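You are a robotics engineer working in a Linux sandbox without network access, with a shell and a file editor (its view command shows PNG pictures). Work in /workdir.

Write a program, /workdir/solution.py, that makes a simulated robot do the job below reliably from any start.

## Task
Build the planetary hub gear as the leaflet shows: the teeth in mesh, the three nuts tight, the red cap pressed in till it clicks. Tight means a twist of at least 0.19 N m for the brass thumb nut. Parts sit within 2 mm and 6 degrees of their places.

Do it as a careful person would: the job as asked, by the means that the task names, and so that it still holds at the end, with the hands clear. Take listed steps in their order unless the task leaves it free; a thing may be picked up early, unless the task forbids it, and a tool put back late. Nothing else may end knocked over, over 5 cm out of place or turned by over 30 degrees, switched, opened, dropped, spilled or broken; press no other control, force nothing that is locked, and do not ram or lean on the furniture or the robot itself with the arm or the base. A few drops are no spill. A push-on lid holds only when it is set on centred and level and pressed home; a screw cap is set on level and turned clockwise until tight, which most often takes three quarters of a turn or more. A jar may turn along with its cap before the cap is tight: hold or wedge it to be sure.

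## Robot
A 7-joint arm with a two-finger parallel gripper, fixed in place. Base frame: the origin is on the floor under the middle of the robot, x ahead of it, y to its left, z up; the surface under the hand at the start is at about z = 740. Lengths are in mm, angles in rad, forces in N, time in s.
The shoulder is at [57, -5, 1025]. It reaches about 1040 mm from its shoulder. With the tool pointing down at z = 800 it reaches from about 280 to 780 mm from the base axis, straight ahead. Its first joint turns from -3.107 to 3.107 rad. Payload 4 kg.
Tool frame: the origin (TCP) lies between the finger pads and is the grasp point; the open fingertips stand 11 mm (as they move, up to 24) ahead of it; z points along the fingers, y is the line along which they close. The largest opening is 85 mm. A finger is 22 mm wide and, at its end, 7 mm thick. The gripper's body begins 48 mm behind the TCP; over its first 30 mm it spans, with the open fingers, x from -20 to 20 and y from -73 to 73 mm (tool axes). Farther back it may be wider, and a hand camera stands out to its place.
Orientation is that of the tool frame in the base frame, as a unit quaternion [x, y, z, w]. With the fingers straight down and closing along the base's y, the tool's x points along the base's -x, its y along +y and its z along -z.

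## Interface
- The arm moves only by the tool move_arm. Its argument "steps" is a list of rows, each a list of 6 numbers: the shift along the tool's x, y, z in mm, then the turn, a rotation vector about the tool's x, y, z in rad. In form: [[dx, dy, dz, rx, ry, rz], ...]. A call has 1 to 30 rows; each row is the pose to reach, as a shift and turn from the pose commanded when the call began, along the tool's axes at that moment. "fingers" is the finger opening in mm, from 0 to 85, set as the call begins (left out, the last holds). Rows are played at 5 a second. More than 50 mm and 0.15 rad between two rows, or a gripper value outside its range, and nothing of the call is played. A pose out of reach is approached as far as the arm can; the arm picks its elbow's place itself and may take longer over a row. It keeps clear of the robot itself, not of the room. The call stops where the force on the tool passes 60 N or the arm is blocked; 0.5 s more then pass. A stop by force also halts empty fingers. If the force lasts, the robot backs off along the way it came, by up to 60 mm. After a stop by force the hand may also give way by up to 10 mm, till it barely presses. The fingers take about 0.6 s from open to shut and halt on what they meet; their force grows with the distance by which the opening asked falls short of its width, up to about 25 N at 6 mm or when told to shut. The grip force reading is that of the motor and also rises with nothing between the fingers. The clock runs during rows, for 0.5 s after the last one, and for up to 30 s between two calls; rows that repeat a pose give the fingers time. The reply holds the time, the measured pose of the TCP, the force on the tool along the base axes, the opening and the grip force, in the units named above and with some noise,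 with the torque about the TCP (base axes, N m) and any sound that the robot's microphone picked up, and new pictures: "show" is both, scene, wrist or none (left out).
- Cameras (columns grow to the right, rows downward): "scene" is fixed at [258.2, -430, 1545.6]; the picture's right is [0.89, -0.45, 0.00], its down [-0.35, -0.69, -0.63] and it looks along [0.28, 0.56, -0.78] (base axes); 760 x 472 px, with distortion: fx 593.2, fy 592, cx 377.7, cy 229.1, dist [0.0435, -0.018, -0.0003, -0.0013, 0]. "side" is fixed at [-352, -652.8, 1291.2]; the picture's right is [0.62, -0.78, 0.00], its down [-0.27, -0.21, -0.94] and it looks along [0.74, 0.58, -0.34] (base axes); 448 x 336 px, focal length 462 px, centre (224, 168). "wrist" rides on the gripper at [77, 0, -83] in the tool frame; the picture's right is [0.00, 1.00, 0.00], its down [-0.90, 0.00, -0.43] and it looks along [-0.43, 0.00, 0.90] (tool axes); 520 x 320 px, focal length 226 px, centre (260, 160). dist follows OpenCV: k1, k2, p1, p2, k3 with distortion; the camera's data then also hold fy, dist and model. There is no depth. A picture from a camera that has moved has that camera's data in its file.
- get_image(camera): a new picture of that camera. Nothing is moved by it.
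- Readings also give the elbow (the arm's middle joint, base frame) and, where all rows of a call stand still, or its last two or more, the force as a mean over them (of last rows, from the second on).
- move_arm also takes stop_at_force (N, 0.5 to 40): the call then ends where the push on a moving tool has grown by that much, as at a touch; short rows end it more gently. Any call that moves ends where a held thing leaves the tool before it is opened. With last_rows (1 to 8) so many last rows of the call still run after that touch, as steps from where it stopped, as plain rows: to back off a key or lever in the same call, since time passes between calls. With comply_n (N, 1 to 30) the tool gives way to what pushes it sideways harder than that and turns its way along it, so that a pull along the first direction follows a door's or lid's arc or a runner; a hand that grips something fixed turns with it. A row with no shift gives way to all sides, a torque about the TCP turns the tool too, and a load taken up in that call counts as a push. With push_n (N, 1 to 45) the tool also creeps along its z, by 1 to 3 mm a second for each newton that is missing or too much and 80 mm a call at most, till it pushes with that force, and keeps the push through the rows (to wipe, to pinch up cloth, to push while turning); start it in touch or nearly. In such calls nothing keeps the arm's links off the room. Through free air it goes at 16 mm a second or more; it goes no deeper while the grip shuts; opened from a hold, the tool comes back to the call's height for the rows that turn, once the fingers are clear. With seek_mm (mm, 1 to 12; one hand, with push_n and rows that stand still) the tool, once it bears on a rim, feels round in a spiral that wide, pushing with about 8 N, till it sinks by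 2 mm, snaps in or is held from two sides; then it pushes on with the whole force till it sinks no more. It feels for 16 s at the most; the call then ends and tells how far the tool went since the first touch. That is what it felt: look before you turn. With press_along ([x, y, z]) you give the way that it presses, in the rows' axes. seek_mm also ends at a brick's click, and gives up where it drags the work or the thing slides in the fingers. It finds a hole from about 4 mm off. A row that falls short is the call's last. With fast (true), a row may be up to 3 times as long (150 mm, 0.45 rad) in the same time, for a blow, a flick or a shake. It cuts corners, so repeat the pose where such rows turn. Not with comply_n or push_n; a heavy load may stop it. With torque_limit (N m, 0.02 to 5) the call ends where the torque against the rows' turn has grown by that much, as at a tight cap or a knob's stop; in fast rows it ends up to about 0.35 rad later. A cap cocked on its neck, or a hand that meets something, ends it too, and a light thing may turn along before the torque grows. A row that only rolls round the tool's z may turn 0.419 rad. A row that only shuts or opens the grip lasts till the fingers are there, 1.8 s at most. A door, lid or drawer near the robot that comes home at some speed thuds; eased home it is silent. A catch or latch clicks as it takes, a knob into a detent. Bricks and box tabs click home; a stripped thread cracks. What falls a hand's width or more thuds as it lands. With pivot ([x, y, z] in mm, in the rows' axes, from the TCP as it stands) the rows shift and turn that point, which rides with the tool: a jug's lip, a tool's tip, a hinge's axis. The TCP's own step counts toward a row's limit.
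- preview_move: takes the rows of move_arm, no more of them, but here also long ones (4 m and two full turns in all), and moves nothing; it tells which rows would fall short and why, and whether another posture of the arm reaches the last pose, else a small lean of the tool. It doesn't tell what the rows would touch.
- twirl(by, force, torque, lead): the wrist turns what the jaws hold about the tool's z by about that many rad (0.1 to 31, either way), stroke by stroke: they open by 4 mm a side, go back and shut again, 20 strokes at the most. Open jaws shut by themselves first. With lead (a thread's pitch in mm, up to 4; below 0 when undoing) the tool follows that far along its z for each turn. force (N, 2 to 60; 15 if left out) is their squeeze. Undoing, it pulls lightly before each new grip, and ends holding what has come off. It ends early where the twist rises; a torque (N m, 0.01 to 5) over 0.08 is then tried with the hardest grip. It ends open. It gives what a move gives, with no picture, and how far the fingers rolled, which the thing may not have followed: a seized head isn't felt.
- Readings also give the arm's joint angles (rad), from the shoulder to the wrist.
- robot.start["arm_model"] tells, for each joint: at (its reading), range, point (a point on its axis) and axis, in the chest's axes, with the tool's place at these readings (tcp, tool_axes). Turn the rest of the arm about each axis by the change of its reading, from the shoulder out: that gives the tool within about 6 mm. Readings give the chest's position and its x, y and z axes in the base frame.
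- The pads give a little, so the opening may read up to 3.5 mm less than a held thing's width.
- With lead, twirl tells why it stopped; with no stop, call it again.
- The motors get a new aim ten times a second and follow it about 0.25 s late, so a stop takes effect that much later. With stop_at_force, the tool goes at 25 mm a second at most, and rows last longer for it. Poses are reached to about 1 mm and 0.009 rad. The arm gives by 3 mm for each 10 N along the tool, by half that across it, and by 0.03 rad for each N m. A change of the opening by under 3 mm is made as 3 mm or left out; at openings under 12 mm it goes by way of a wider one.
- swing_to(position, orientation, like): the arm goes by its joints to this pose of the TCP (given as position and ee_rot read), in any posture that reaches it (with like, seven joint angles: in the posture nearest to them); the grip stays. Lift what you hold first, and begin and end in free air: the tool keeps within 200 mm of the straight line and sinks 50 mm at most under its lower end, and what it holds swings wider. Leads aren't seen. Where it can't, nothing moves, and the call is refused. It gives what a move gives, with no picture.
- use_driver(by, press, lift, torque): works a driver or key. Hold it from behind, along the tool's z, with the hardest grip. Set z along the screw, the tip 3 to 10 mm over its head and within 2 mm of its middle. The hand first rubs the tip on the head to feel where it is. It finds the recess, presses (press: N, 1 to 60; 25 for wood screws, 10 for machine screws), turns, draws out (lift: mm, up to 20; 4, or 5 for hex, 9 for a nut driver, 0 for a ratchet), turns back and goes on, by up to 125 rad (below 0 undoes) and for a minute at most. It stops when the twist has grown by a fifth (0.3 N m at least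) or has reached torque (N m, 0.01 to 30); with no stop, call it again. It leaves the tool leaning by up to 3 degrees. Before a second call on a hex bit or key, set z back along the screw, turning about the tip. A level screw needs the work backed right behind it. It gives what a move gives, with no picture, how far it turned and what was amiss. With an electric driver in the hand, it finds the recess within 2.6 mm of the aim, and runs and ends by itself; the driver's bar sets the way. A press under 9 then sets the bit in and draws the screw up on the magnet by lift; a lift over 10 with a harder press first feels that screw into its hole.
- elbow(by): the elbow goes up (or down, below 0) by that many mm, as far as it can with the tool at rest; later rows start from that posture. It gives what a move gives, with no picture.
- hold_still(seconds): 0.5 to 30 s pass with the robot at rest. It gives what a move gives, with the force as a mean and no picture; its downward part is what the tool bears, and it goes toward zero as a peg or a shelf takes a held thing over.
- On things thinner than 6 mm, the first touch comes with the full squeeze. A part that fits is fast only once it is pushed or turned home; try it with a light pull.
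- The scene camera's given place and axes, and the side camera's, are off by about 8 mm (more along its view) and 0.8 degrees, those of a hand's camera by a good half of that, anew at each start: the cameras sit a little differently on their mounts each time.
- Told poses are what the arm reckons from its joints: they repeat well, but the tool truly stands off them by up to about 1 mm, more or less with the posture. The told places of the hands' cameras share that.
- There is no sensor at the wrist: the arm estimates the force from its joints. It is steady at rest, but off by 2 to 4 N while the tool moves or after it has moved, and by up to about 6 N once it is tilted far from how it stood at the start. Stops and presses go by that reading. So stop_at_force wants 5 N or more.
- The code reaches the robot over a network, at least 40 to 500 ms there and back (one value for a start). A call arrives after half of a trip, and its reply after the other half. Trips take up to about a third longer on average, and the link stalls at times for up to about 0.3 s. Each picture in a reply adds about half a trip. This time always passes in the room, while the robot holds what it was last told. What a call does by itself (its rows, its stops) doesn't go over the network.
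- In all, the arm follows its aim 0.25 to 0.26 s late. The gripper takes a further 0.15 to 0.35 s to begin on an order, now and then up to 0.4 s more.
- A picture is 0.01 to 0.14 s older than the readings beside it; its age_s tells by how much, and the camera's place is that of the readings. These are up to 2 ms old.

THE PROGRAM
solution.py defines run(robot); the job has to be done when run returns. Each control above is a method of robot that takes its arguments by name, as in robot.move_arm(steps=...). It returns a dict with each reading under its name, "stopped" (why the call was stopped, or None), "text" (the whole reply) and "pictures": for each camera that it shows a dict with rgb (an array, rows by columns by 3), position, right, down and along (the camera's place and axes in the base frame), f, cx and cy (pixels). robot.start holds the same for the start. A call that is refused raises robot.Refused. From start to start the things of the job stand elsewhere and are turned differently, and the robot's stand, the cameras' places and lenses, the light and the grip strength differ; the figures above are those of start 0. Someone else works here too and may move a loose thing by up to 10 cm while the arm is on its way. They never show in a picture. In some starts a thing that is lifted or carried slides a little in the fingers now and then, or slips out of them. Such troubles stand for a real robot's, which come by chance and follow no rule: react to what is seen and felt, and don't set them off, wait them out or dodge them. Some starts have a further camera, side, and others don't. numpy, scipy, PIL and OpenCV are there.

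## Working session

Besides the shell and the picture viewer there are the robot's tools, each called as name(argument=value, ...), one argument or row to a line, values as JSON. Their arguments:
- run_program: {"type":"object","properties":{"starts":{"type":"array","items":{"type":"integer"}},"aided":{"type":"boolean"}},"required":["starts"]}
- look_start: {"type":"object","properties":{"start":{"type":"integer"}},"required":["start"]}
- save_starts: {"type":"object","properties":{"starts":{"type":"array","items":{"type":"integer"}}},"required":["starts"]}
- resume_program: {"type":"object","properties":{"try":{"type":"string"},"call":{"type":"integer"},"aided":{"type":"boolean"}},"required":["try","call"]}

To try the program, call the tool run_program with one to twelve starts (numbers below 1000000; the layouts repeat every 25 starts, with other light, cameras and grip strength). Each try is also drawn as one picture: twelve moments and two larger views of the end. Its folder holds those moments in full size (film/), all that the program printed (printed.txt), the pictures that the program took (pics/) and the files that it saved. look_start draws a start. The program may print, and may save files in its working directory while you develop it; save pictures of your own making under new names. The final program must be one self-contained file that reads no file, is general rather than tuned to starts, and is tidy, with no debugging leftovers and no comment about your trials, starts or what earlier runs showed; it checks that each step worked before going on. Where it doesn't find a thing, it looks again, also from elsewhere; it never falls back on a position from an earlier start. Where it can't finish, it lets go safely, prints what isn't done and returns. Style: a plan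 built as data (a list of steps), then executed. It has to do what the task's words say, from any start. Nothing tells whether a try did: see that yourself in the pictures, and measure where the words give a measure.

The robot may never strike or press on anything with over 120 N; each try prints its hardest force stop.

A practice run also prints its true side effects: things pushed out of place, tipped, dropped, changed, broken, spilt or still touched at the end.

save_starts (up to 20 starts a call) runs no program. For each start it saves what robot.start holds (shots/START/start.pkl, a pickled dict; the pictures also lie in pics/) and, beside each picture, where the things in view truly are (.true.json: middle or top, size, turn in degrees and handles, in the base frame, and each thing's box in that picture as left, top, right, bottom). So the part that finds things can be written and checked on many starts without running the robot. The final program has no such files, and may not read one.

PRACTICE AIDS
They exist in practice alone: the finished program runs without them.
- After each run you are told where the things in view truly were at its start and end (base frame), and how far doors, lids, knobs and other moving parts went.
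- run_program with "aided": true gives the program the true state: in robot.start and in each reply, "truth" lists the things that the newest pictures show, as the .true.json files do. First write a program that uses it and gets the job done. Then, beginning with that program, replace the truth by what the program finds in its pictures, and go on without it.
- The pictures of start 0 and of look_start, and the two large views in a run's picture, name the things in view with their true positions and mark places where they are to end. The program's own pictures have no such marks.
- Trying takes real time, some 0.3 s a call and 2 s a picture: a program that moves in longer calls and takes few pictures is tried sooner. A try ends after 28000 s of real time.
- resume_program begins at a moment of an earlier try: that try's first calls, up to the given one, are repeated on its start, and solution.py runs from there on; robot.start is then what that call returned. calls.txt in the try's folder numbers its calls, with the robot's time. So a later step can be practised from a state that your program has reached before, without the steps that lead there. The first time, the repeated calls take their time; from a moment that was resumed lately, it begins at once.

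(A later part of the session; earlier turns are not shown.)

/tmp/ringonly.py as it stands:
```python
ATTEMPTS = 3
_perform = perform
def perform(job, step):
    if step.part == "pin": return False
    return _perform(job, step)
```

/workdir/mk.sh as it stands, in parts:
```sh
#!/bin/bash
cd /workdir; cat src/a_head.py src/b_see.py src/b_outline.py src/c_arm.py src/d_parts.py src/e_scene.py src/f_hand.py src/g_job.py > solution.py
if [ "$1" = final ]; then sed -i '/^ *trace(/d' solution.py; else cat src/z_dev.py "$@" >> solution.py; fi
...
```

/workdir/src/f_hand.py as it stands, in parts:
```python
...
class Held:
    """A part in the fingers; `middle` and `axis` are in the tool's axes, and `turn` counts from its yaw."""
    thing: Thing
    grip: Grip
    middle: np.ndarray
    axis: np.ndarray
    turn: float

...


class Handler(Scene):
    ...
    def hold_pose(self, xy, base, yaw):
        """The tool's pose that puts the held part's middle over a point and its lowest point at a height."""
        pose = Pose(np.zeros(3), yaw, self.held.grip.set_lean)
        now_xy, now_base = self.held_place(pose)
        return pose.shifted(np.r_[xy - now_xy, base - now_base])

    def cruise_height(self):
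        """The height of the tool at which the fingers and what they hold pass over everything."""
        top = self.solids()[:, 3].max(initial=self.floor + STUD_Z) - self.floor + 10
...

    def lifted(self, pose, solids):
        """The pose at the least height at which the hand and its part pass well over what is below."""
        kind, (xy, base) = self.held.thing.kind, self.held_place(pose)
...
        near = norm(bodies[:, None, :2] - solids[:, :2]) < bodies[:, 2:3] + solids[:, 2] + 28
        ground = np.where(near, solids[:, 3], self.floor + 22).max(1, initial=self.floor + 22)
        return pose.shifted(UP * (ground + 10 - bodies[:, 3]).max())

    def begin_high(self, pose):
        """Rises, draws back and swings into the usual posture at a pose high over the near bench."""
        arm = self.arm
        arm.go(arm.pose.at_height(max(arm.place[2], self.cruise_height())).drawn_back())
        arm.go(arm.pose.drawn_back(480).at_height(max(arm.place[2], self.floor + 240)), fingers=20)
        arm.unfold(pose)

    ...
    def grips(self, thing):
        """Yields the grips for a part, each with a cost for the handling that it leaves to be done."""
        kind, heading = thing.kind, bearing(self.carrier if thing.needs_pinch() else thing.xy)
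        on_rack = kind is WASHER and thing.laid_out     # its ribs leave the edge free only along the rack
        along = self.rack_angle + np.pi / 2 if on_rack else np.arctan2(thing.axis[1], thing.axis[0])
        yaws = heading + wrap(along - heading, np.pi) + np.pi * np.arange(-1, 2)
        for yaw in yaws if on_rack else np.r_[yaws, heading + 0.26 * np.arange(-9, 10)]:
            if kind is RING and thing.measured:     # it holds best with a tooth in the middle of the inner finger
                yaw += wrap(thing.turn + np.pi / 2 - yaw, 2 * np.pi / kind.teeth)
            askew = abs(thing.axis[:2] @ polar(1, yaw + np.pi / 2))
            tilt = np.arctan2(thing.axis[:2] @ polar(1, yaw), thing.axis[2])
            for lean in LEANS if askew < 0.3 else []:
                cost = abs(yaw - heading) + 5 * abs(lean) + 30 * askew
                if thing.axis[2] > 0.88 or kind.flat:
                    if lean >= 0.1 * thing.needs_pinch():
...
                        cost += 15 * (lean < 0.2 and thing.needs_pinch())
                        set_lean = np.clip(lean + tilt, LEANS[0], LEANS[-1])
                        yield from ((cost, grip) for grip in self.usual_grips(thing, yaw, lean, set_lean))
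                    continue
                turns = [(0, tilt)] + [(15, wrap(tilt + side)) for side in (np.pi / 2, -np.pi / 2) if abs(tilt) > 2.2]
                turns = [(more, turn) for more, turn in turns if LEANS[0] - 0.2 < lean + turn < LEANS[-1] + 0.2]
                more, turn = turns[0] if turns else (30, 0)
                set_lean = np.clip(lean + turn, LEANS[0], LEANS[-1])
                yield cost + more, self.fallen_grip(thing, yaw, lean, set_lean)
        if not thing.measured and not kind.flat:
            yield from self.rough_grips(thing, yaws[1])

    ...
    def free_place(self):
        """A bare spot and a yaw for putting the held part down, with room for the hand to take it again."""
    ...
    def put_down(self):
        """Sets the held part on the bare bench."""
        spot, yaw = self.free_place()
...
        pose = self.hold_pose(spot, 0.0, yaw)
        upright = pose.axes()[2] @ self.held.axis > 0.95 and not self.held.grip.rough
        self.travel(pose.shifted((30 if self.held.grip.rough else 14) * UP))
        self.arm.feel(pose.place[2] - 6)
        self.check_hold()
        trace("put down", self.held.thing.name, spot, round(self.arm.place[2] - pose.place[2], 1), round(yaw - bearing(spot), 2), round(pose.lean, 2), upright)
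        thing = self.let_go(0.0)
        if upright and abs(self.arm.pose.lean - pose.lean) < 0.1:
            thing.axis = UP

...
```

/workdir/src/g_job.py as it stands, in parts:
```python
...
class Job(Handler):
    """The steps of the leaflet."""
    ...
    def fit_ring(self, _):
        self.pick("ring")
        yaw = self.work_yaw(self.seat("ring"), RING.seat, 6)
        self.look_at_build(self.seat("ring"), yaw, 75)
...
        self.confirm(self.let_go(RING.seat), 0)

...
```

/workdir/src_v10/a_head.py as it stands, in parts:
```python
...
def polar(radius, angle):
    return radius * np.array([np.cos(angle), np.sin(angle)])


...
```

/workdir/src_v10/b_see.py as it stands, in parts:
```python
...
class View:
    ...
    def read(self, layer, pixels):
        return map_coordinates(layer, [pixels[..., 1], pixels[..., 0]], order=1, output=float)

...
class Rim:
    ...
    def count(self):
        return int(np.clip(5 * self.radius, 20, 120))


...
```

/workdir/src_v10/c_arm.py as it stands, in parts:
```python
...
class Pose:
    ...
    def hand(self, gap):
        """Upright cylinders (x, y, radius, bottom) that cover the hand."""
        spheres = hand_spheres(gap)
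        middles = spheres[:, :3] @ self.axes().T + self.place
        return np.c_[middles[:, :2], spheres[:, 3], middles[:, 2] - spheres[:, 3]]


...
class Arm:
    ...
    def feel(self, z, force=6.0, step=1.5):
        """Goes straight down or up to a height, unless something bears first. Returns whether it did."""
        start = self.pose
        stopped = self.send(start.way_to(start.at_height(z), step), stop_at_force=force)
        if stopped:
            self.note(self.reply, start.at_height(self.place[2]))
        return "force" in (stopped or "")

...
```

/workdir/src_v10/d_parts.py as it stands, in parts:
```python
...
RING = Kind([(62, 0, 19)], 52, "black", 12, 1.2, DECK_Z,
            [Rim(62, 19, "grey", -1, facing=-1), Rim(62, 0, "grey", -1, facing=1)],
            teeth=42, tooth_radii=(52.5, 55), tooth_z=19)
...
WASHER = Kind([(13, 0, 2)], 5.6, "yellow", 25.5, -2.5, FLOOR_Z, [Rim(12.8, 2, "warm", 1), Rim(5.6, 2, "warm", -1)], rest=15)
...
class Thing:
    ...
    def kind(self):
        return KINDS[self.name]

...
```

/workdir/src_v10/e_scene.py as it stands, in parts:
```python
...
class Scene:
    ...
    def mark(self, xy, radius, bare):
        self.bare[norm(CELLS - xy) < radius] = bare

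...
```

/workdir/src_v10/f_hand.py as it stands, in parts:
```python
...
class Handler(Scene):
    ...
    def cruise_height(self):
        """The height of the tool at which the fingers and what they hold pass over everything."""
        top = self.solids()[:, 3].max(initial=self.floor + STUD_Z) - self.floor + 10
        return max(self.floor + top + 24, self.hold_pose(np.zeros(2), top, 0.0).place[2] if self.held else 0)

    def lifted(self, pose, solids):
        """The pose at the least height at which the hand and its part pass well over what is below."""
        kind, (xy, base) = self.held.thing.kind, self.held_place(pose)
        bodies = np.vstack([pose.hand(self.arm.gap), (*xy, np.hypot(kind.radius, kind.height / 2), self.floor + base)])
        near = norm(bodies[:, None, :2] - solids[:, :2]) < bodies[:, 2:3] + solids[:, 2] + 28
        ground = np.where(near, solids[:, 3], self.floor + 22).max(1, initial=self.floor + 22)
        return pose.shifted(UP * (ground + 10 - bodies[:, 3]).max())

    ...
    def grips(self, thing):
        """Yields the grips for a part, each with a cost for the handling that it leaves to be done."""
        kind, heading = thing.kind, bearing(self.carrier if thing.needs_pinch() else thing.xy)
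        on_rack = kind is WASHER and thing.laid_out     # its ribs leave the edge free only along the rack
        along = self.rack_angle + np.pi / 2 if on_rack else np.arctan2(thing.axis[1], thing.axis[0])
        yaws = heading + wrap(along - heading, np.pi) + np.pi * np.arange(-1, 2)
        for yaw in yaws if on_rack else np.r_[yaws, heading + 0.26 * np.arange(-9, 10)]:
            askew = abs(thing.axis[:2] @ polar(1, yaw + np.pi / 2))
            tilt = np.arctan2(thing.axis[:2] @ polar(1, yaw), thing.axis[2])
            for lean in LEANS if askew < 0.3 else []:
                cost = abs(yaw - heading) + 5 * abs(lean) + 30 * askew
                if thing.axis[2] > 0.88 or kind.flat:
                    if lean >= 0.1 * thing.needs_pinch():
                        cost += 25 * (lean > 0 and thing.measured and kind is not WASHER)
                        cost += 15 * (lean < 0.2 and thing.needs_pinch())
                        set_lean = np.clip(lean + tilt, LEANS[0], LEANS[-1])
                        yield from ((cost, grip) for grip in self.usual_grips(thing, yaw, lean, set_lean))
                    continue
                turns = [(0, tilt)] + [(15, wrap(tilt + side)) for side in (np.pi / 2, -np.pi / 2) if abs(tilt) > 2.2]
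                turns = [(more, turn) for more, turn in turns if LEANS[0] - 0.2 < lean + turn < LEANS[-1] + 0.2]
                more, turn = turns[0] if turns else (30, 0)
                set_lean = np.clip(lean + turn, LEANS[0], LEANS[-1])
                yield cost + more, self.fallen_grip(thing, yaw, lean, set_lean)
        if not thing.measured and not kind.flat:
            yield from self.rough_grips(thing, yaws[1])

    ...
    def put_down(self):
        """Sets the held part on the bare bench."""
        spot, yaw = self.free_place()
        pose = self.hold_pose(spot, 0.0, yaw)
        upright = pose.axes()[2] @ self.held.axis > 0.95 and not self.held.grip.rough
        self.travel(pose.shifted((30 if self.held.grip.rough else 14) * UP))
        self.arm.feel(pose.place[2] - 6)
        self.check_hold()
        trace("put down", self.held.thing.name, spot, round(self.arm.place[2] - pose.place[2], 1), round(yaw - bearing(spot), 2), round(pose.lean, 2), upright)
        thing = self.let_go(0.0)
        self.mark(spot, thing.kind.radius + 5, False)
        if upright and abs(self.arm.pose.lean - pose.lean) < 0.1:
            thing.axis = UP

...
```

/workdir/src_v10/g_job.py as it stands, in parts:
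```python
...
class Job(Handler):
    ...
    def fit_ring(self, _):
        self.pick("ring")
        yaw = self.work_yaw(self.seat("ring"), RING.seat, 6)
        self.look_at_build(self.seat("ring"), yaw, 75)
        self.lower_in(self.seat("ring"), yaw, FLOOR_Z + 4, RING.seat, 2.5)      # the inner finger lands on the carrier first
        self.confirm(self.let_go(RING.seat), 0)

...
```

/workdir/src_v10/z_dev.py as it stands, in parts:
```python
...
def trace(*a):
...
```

run_program(
  starts=[422,132,112,79],
  aided=true,
)

```text
start 422: the program ran to its end; ended at 403 s after 209 calls; force stops 0; side effects: none; picture: runs/041_start422/film.png
truly, at the start (base frame, mm): planet carrier middle [600.0, 337.0, 768.0], turned -90.0 degrees; black ring gear middle [700.0, 508.0, 749.0], turned -80.0 degrees; planet pin middle [416.0, 482.0, 766.0], turned -65.0 degrees; planet gear middle [374.0, 205.0, 752.0], turned -33.0 degrees; planet pin middle [435.0, 442.0, 766.0], turned -65.0 degrees; planet gear middle [594.0, 208.0, 752.0], turned -15.0 degrees; planet pin middle [454.0, 403.0, 766.0], turned -65.0 degrees; planet gear middle [452.0, 125.0, 752.0], turned -108.0 degrees; bronze thrust washer middle [525.0, 186.0, 756.0], turned -90.0 degrees; bronze thrust washer middle [525.0, 140.0, 756.0], turned -90.0 degrees; bronze thrust washer middle [525.0, 94.0, 756.0], turned -90.0 degrees; bronze thrust washer middle [525.0, 48.0, 756.0], turned -90.0 degrees; sun gear middle [888.0, 17.0, 752.0], turned 26.0 degrees; blue carrier cover middle [540.0, 668.0, 749.0], turned -30.0 degrees; brass thumb nut middle [663.0, -17.0, 751.0], turned -23.0 degrees; brass thumb nut middle [449.0, 283.0, 751.0], turned -132.0 degrees
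truly, at the end (base frame, mm): planet carrier middle [600.0, 337.0, 768.0], turned -90.0 degrees; black ring gear middle [712.0, 513.0, 749.0], turned -88.0 degrees; planet pin middle [416.0, 482.0, 766.0], turned -65.0 degrees; planet gear middle [374.0, 205.0, 752.0], turned -33.0 degrees; planet pin middle [435.0, 442.0, 766.0], turned -65.0 degrees; planet gear middle [594.0, 208.0, 752.0], turned -15.0 degrees; planet pin middle [454.0, 403.0, 766.0], turned -65.0 degrees; planet gear middle [452.0, 125.0, 752.0], turned -108.0 degrees; bronze thrust washer middle [525.0, 186.0, 756.0], turned -90.0 degrees; bronze thrust washer middle [525.0, 140.0, 756.0], turned -90.0 degrees; bronze thrust washer middle [525.0, 94.0, 756.0], turned -90.0 degrees; bronze thrust washer middle [525.0, 48.0, 756.0], turned -90.0 degrees; sun gear middle [888.0, 17.0, 752.0], turned 26.0 degrees; blue carrier cover middle [540.0, 668.0, 749.0], turned -30.0 degrees; brass thumb nut middle [663.0, -17.0, 751.0], turned -23.0 degrees; brass thumb nut middle [449.0, 283.0, 751.0], turned -132.0 degrees
['[0] STEP find the carrier t 0.0 cpu 0.7'] 1 troubles PRINT Not done: lay the ring gear on the carrier; stand pin 1 in its hole; stand

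start 132: the program ran to its end; ended at 248 s after 151 calls; force stops 0; side effects: none; picture: runs/041_start132/film.png
truly, at the start (base frame, mm): planet carrier middle [663.0, 339.0, 768.0], turned -90.0 degrees; black ring gear middle [730.0, 518.0, 749.0], turned 105.0 degrees; planet pin middle [540.0, 562.0, 766.0], turned -78.0 degrees; planet gear middle [672.0, 1.0, 752.0], turned -81.0 degrees; planet pin middle [550.0, 519.0, 766.0], turned -78.0 degrees; planet gear middle [791.0, 173.0, 752.0], turned 29.0 degrees; planet pin middle [559.0, 476.0, 766.0], turned -78.0 degrees; planet gear middle [683.0, 220.0, 752.0], turned 80.0 degrees; bronze thrust washer middle [554.0, 211.0, 756.0], turned -90.0 degrees; bronze thrust washer middle [554.0, 165.0, 756.0], turned -90.0 degrees; bronze thrust washer middle [554.0, 119.0, 756.0], turned -90.0 degrees; bronze thrust washer middle [554.0, 73.0, 756.0], turned -90.0 degrees; sun gear middle [784.0, 2.0, 752.0], turned -135.0 degrees; blue carrier cover middle [554.0, 684.0, 749.0], turned 66.0 degrees; brass thumb nut middle [472.0, 359.0, 751.0], turned -175.0 degrees; brass thumb nut middle [526.0, 396.0, 751.0], turned -55.0 degrees
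truly, at the end (base frame, mm): planet carrier middle [645.0, 328.0, 768.0], turned -93.0 degrees; black ring gear middle [749.0, 512.0, 749.0], turned 99.0 degrees; planet pin middle [540.0, 562.0, 766.0], turned -78.0 degrees; planet gear middle [672.0, 1.0, 752.0], turned -81.0 degrees; planet pin middle [550.0, 519.0, 766.0], turned -78.0 degrees; planet gear middle [791.0, 173.0, 752.0], turned 29.0 degrees; planet pin middle [559.0, 476.0, 766.0], turned -78.0 degrees; planet gear middle [683.0, 220.0, 752.0], turned 80.0 degrees; bronze thrust washer middle [554.0, 211.0, 756.0], turned -90.0 degrees; bronze thrust washer middle [554.0, 165.0, 756.0], turned -90.0 degrees; bronze thrust washer middle [554.0, 119.0, 756.0], turned -90.0 degrees; bronze thrust washer middle [554.0, 73.0, 756.0], turned -90.0 degrees; sun gear middle [784.0, 2.0, 752.0], turned -135.0 degrees; blue carrier cover middle [554.0, 684.0, 749.0], turned 66.0 degrees; brass thumb nut middle [472.0, 359.0, 751.0], turned -175.0 degrees; brass thumb nut middle [526.0, 396.0, 751.0], turned -55.0 degrees
['[0] STEP find the carrier t 0.0 cpu 0.5'] 1 troubles PRINT Not done: lay the ring gear on the carrier; stand pin 1 in its hole; stand

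start 112: the program ran to its end; ended at 456 s after 296 calls; force stops 0; side effects: none; picture: runs/041_start112/film.png
truly, at the start (base frame, mm): planet carrier middle [465.0, 318.0, 768.0], turned 21.0 degrees; black ring gear middle [721.0, 413.0, 749.0], turned -5.0 degrees; planet pin middle [564.0, 545.0, 766.0], turned -78.0 degrees; planet gear middle [656.0, 27.0, 752.0], turned -91.0 degrees; planet pin middle [573.0, 502.0, 766.0], turned -78.0 degrees; planet gear middle [691.0, -35.0, 752.0], turned -19.0 degrees; planet pin middle [582.0, 459.0, 766.0], turned -78.0 degrees; planet gear middle [627.0, 134.0, 752.0], turned 31.0 degrees; bronze thrust washer middle [507.0, 169.0, 756.0], turned -91.0 degrees; bronze thrust washer middle [506.0, 123.0, 756.0], turned -91.0 degrees; bronze thrust washer middle [506.0, 77.0, 756.0], turned -91.0 degrees; bronze thrust washer middle [505.0, 31.0, 756.0], turned -91.0 degrees; sun gear middle [711.0, 170.0, 752.0], turned -133.0 degrees; blue carrier cover middle [544.0, 709.0, 749.0], turned 49.0 degrees; brass thumb nut middle [835.0, 10.0, 751.0], turned 118.0 degrees; brass thumb nut middle [672.0, 252.0, 751.0], turned 107.0 degrees
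truly, at the end (base frame, mm): planet carrier middle [465.0, 318.0, 768.0], turned 21.0 degrees; black ring gear middle [734.0, 424.0, 749.0], turned -14.0 degrees; planet pin middle [564.0, 545.0, 766.0], turned -78.0 degrees; planet gear middle [656.0, 27.0, 752.0], turned -91.0 degrees; planet pin middle [573.0, 502.0, 766.0], turned -78.0 degrees; planet gear middle [691.0, -35.0, 752.0], turned -19.0 degrees; planet pin middle [582.0, 459.0, 766.0], turned -78.0 degrees; planet gear middle [627.0, 134.0, 752.0], turned 31.0 degrees; bronze thrust washer middle [507.0, 169.0, 756.0], turned -91.0 degrees; bronze thrust washer middle [506.0, 123.0, 756.0], turned -91.0 degrees; bronze thrust washer middle [506.0, 77.0, 756.0], turned -91.0 degrees; bronze thrust washer middle [505.0, 31.0, 756.0], turned -91.0 degrees; sun gear middle [711.0, 170.0, 752.0], turned -133.0 degrees; blue carrier cover middle [544.0, 709.0, 749.0], turned 49.0 degrees; brass thumb nut middle [835.0, 10.0, 751.0], turned 118.0 degrees; brass thumb nut middle [672.0, 252.0, 751.0], turned 107.0 degrees
['[0] STEP find the carrier t 0.0 cpu 0.5'] 0 troubles PRINT Not done: lay the ring gear on the carrier; stand pin 1 in its hole; stand

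start 79: the program ran to its end; ended at 491 s after 296 calls; force stops 0; side effects: none; picture: runs/041_start79/film.png
truly, at the start (base frame, mm): planet carrier middle [602.0, 274.0, 768.0], turned -88.0 degrees; black ring gear middle [645.0, 515.0, 749.0], turned 91.0 degrees; planet pin middle [489.0, 507.0, 766.0], turned -61.0 degrees; planet gear middle [334.0, 81.0, 752.0], turned -107.0 degrees; planet pin middle [511.0, 468.0, 766.0], turned -61.0 degrees; planet gear middle [631.0, 401.0, 752.0], turned -179.0 degrees; planet pin middle [532.0, 430.0, 766.0], turned -61.0 degrees; planet gear middle [755.0, 0.0, 752.0], turned 126.0 degrees; bronze thrust washer middle [520.0, 156.0, 756.0], turned -84.0 degrees; bronze thrust washer middle [525.0, 110.0, 756.0], turned -84.0 degrees; bronze thrust washer middle [529.0, 65.0, 756.0], turned -84.0 degrees; bronze thrust washer middle [533.0, 19.0, 756.0], turned -84.0 degrees; sun gear middle [607.0, 13.0, 752.0], turned 59.0 degrees; blue carrier cover middle [703.0, 678.0, 749.0], turned -160.0 degrees; brass thumb nut middle [715.0, -71.0, 751.0], turned -41.0 degrees; brass thumb nut middle [452.0, 23.0, 751.0], turned -10.0 degrees
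truly, at the end (base frame, mm): planet carrier middle [602.0, 274.0, 768.0], turned -88.0 degrees; black ring gear middle [664.0, 539.0, 749.0], turned 72.0 degrees; planet pin middle [489.0, 507.0, 766.0], turned -61.0 degrees; planet gear middle [334.0, 81.0, 752.0], turned -107.0 degrees; planet pin middle [511.0, 468.0, 766.0], turned -61.0 degrees; planet gear middle [631.0, 401.0, 752.0], turned -179.0 degrees; planet pin middle [532.0, 430.0, 766.0], turned -61.0 degrees; planet gear middle [755.0, 0.0, 752.0], turned 126.0 degrees; bronze thrust washer middle [520.0, 156.0, 756.0], turned -84.0 degrees; bronze thrust washer middle [525.0, 110.0, 756.0], turned -84.0 degrees; bronze thrust washer middle [529.0, 65.0, 756.0], turned -84.0 degrees; bronze thrust washer middle [533.0, 19.0, 756.0], turned -84.0 degrees; sun gear middle [607.0, 13.0, 752.0], turned 59.0 degrees; blue carrier cover middle [703.0, 678.0, 749.0], turned -160.0 degrees; brass thumb nut middle [715.0, -71.0, 751.0], turned -41.0 degrees; brass thumb nut middle [452.0, 23.0, 751.0], turned -10.0 degrees
['[0] STEP find the carrier t 0.0 cpu 0.5'] 0 troubles PRINT Not done: lay the ring gear on the carrier; stand pin 1 in its hole; stand
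```

```bash
cd /workdir; for d in runs/041_*; do echo == $d; grep -h "EXP\|CRASH" $d/trace.txt | cut -c1-200; done
```

```text
== runs/041_start112
[48] EXP lean 0.45 x 0.0 gap 12.4 12.4 force 20.3 tilt 1 low 1.4
[62] EXP lean 0.45 x -1.3 gap 12.8 12.8 force 20.8 tilt 2 low 1.4
[76] EXP lean 0.45 x 1.3 gap 12.8 12.8 force 20.8 tilt 5 low 4.7
[90] EXP lean 0.45 x -2.6 gap 12.8 12.8 force 20.6 tilt 1 low 1.5
[104] EXP lean 0.45 x 2.6 gap 12.4 12.4 force 20.8 tilt 1 low -0.2
[118] EXP lean 0.45 x -3.9 gap 12.8 12.8 force 21.1 tilt 0 low 1.0
[132] EXP lean 0.3 x 0.0 gap 12.4 12.4 force 21.0 tilt 1 low 1.0
[146] EXP lean 0.3 x -1.3 gap 12.4 12.4 force 20.9 tilt 2 low 2.1
[160] EXP lean 0.3 x -1.3 gap 12.4 12.4 force 20.9 tilt 1 low 1.1
[174] EXP lean 0.3 x -2.6 gap 12.8 12.8 force 20.1 tilt 1 low 1.2
[188] EXP lean 0.3 x 2.6 gap 12.4 12.4 force 20.0 tilt 0 low -0.7
[202] EXP lean 0.3 x -3.9 gap 12.8 12.8 force 21.0 tilt 1 low -0.9
[216] EXP lean 0.6 x 0.0 gap 12.4 12.4 force 21.2 tilt 0 low -0.2
[230] EXP lean 0.6 x -1.3 gap 12.8 12.8 force 20.8 tilt 5 low 5.2
[244] EXP lean 0.6 x 1.3 gap 12.8 12.8 force 20.9 tilt 0 low 0.2
[258] EXP lean 0.6 x -2.6 gap 12.8 12.8 force 20.9 tilt 0 low -0.7
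[272] EXP lean 0.6 x 2.6 gap 12.4 12.4 force 21.0 tilt 0 low -0.0
[286] EXP lean 0.6 x -3.9 gap 12.4 12.4 force 20.4 tilt 1 low 0.6
== runs/041_start132
[57] EXP lean 0.45 x 0.0 gap 12.7 12.7 force 21.7 tilt 1 low 1.0
[75] EXP lean 0.6 x 0.0 gap 13.7 13.7 force 21.9 tilt 0 low -0.2
[87] EXP lean 0.6 1.3 TROUBLE a move ended early (stopped in row 4: the held thing left the tool; the commanded pose is now the measured one)
[99] EXP lean 0.6 x 1.3 gap 12.7 12.7 force 22.2 tilt 2 low 2.3
[113] EXP lean 0.6 x -2.6 gap 13.7 13.7 force 22.2 tilt 7 low 8.0
[127] EXP lean 0.6 x 2.6 gap 13.3 13.3 force 21.7 tilt 9 low 8.4
[141] EXP lean 0.6 x -3.9 gap 12.3 12.3 force 22.0 tilt 0 low 0.1
== runs/041_start422
[48] EXP lean 0.45 x 0.0 gap 11.5 11.5 force 20.6 tilt 2 low 0.9
[62] EXP lean 0.45 x -1.3 gap 13.3 13.3 force 20.9 tilt 7 low 7.2
[76] EXP lean 0.45 x 1.3 gap 12.6 12.6 force 20.6 tilt 2 low 2.2
[90] EXP lean 0.45 x -2.6 gap 13.7 13.7 force 20.5 tilt 8 low 9.0
[104] EXP lean 0.45 x 2.6 gap 12.9 13.3 force 20.8 tilt 3 low 3.2
[118] EXP lean 0.45 x -3.9 gap 13.3 13.3 force 20.8 tilt 3 low 4.1
[134] EXP lean 0.6 x 0.0 gap 13.3 13.3 force 20.7 tilt 0 low 0.2
[148] EXP lean 0.6 x -1.3 gap 12.9 12.9 force 21.1 tilt 1 low 0.4
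[162] EXP lean 0.6 x 1.3 gap 13.3 14.4 force 20.9 tilt 17 low 17.5
[176] EXP lean 0.6 x -2.6 gap 12.9 12.9 force 21.3 tilt 1 low -0.5
[190] EXP lean 0.6 x 2.6 gap 12.6 12.9 force 21.2 tilt 0 low 0.7
[201] EXP lean 0.6 3.9 TROUBLE the ring slipped in the fingers
== runs/041_start79
[48] EXP lean 0.45 x 0.0 gap 12.9 12.9 force 21.0 tilt 2 low 2.4
[62] EXP lean 0.45 x -1.3 gap 12.9 12.9 force 20.5 tilt 1 low 1.7
[76] EXP lean 0.45 x 1.3 gap 12.2 12.2 force 20.6 tilt 2 low 2.3
[90] EXP lean 0.45 x -2.6 gap 12.9 12.9 force 20.6 tilt 1 low 0.8
[104] EXP lean 0.45 x 2.6 gap 12.2 12.2 force 20.5 tilt 0 low 0.3
[118] EXP lean 0.45 x -3.9 gap 12.2 12.2 force 20.7 tilt 0 low 0.5
[132] EXP lean 0.3 x -0.0 gap 12.2 12.2 force 21.4 tilt 1 low 1.2
[146] EXP lean 0.3 x 1.3 gap 12.2 12.2 force 20.8 tilt 1 low 1.4
[160] EXP lean 0.3 x 1.3 gap 11.6 11.6 force 20.9 tilt 2 low 1.8
[174] EXP lean 0.3 x -2.6 gap 13.3 13.3 force 21.4 tilt 6 low 6.6
[188] EXP lean 0.3 x 2.6 gap 12.2 12.2 force 20.5 tilt 3 low 2.4
[202] EXP lean 0.3 x -3.9 gap 12.9 13.3 force 20.6 tilt 4 low 5.3
[216] EXP lean 0.6 x 0.0 gap 12.9 12.9 force 20.7 tilt 5 low 5.8
[230] EXP lean 0.6 x -1.3 gap 13.3 13.3 force 21.8 tilt 6 low 7.5
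[244] EXP lean 0.6 x 1.3 gap 12.9 12.9 force 20.8 tilt 3 low 2.2
[258] EXP lean 0.6 x -2.6 gap 13.6 13.6 force 21.4 tilt 7 low 7.5
[272] EXP lean 0.6 x 2.6 gap 13.3 15.0 force 20.4 tilt 19 low 19.2
[286] EXP lean 0.6 x -3.9 gap 13.6 13.6 force 20.4 tilt 6 low 7.2
```

```bash
cd /workdir; grep -n "tooth in the middle" src/f_hand.py; python3 - <<'E'
p='src/f_hand.py'; s=open(p).read()
def rep(a,b):
    global s
    assert s.count(a)==1,(s.count(a),a); s=s.replace(a,b)
rep("""    axis: np.ndarray
    turn: float

""","""    axis: np.ndarray
    turn: float

    def droop(self):
        \"\"\"How far the ring's free side may hang down, unless an upright hand has it squarely by its teeth.\"\"\"
        return 35.0 * (self.thing.kind is RING and (self.grip.pose.lean != 0 or not self.thing.measured))

""")
rep("""        return max(self.floor + top + 24, self.hold_pose(np.zeros(2), top, 0.0).place[2] if self.held else 0)
""","""        loaded = self.hold_pose(np.zeros(2), top + self.held.droop(), 0.0).place[2] if self.held else 0
        return max(self.floor + top + 24, loaded)
""")
rep("""        bodies = np.vstack([pose.hand(self.arm.gap), (*xy, np.hypot(kind.radius, kind.height / 2), self.floor + base)])
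""","""        part = (*xy, np.hypot(kind.radius, kind.height / 2), self.floor + base - self.held.droop())
        bodies = np.vstack([pose.hand(self.arm.gap), part])
""")
rep("""cost += 25 * (lean > 0 and thing.measured and kind is not WASHER)""",
    """cost += 25 * (lean > 0 and (thing.measured or kind is RING) and kind is not WASHER)""")
rep("""        arm = self.arm
        if arm.feel(arm.pose.place[2] + by, 15.0 + np.clip(arm.reply["contact_force"][2], 0, 25), 5.0) and self.held:
""","""        arm = self.arm
        height = max(arm.pose.place[2], arm.place[2]) + by
        if arm.feel(height, 15.0 + np.clip(arm.reply["contact_force"][2], 0, 25), 5.0) and self.held:
""")
rep("""        self.mark(spot, thing.kind.radius + 5, False)
""","")
rep("""        spot, yaw = self.free_place()
""","""        spot, yaw = self.free_place()
        self.mark(spot, self.held.thing.kind.radius + 5, False)
""")
open(p,'w').write(s)
p='src/g_job.py'; s=open(p).read()
rep("RING.seat, 2.5)      # the inner","RING.seat, 3.4)      # the inner")
open(p,'w').write(s)
E
diff src_v10/f_hand.py src/f_hand.py; diff src_v10/g_job.py src/g_job.py
cat > /tmp/offc.py <<'E'
_lower = Job.lower_in
_ONCE = [1]
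def _lower_off(self, xy, yaw, enter, seat, slack=1.5):
    if _ONCE and int(round(self.carrier[0])) % 2 == 0:
        _ONCE.pop(); xy = xy + polar(4.5, self.carrier[1]); trace("INJECT off centre")
    return _lower(self, xy, yaw, enter, seat, slack)
Job.lower_in = _lower_off
ATTEMPTS = 5
E
./mk.sh /tmp/ringonly.py /tmp/offc.py
```

```text
329:            if kind is RING and thing.measured:     # it holds best with a tooth in the middle of the inner finger
29a30,33
>     def droop(self):
>         """How far the ring's free side may hang down, unless an upright hand has it squarely by its teeth."""
>         return 35.0 * (self.thing.kind is RING and (self.grip.pose.lean != 0 or not self.thing.measured))
> 
56c60,61
<         return max(self.floor + top + 24, self.hold_pose(np.zeros(2), top, 0.0).place[2] if self.held else 0)
---
>         loaded = self.hold_pose(np.zeros(2), top + self.held.droop(), 0.0).place[2] if self.held else 0
>         return max(self.floor + top + 24, loaded)
61c66,67
<         bodies = np.vstack([pose.hand(self.arm.gap), (*xy, np.hypot(kind.radius, kind.height / 2), self.floor + base)])
---
>         part = (*xy, np.hypot(kind.radius, kind.height / 2), self.floor + base - self.held.droop())
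>         bodies = np.vstack([pose.hand(self.arm.gap), part])
328a335,336
>             if kind is RING and thing.measured:     # it holds best with a tooth in the middle of the inner finger
>                 yaw += wrap(thing.turn + np.pi / 2 - yaw, 2 * np.pi / kind.teeth)
335c343
<                         cost += 25 * (lean > 0 and thing.measured and kind is not WASHER)
---
>                         cost += 25 * (lean > 0 and (thing.measured or kind is RING) and kind is not WASHER)
412c420,421
<         if arm.feel(arm.pose.place[2] + by, 15.0 + np.clip(arm.reply["contact_force"][2], 0, 25), 5.0) and self.held:
---
>         height = max(arm.pose.place[2], arm.place[2]) + by
>         if arm.feel(height, 15.0 + np.clip(arm.reply["contact_force"][2], 0, 25), 5.0) and self.held:
456a466
>         self.mark(spot, self.held.thing.kind.radius + 5, False)
464d473
<         self.mark(spot, thing.kind.radius + 5, False)
263c263
<         self.lower_in(self.seat("ring"), yaw, FLOOR_Z + 4, RING.seat, 2.5)      # the inner finger lands on the carrier first
---
>         self.lower_in(self.seat("ring"), yaw, FLOOR_Z + 4, RING.seat, 3.4)      # the inner finger lands on the carrier first
2057 solution.py
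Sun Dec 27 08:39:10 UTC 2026
```

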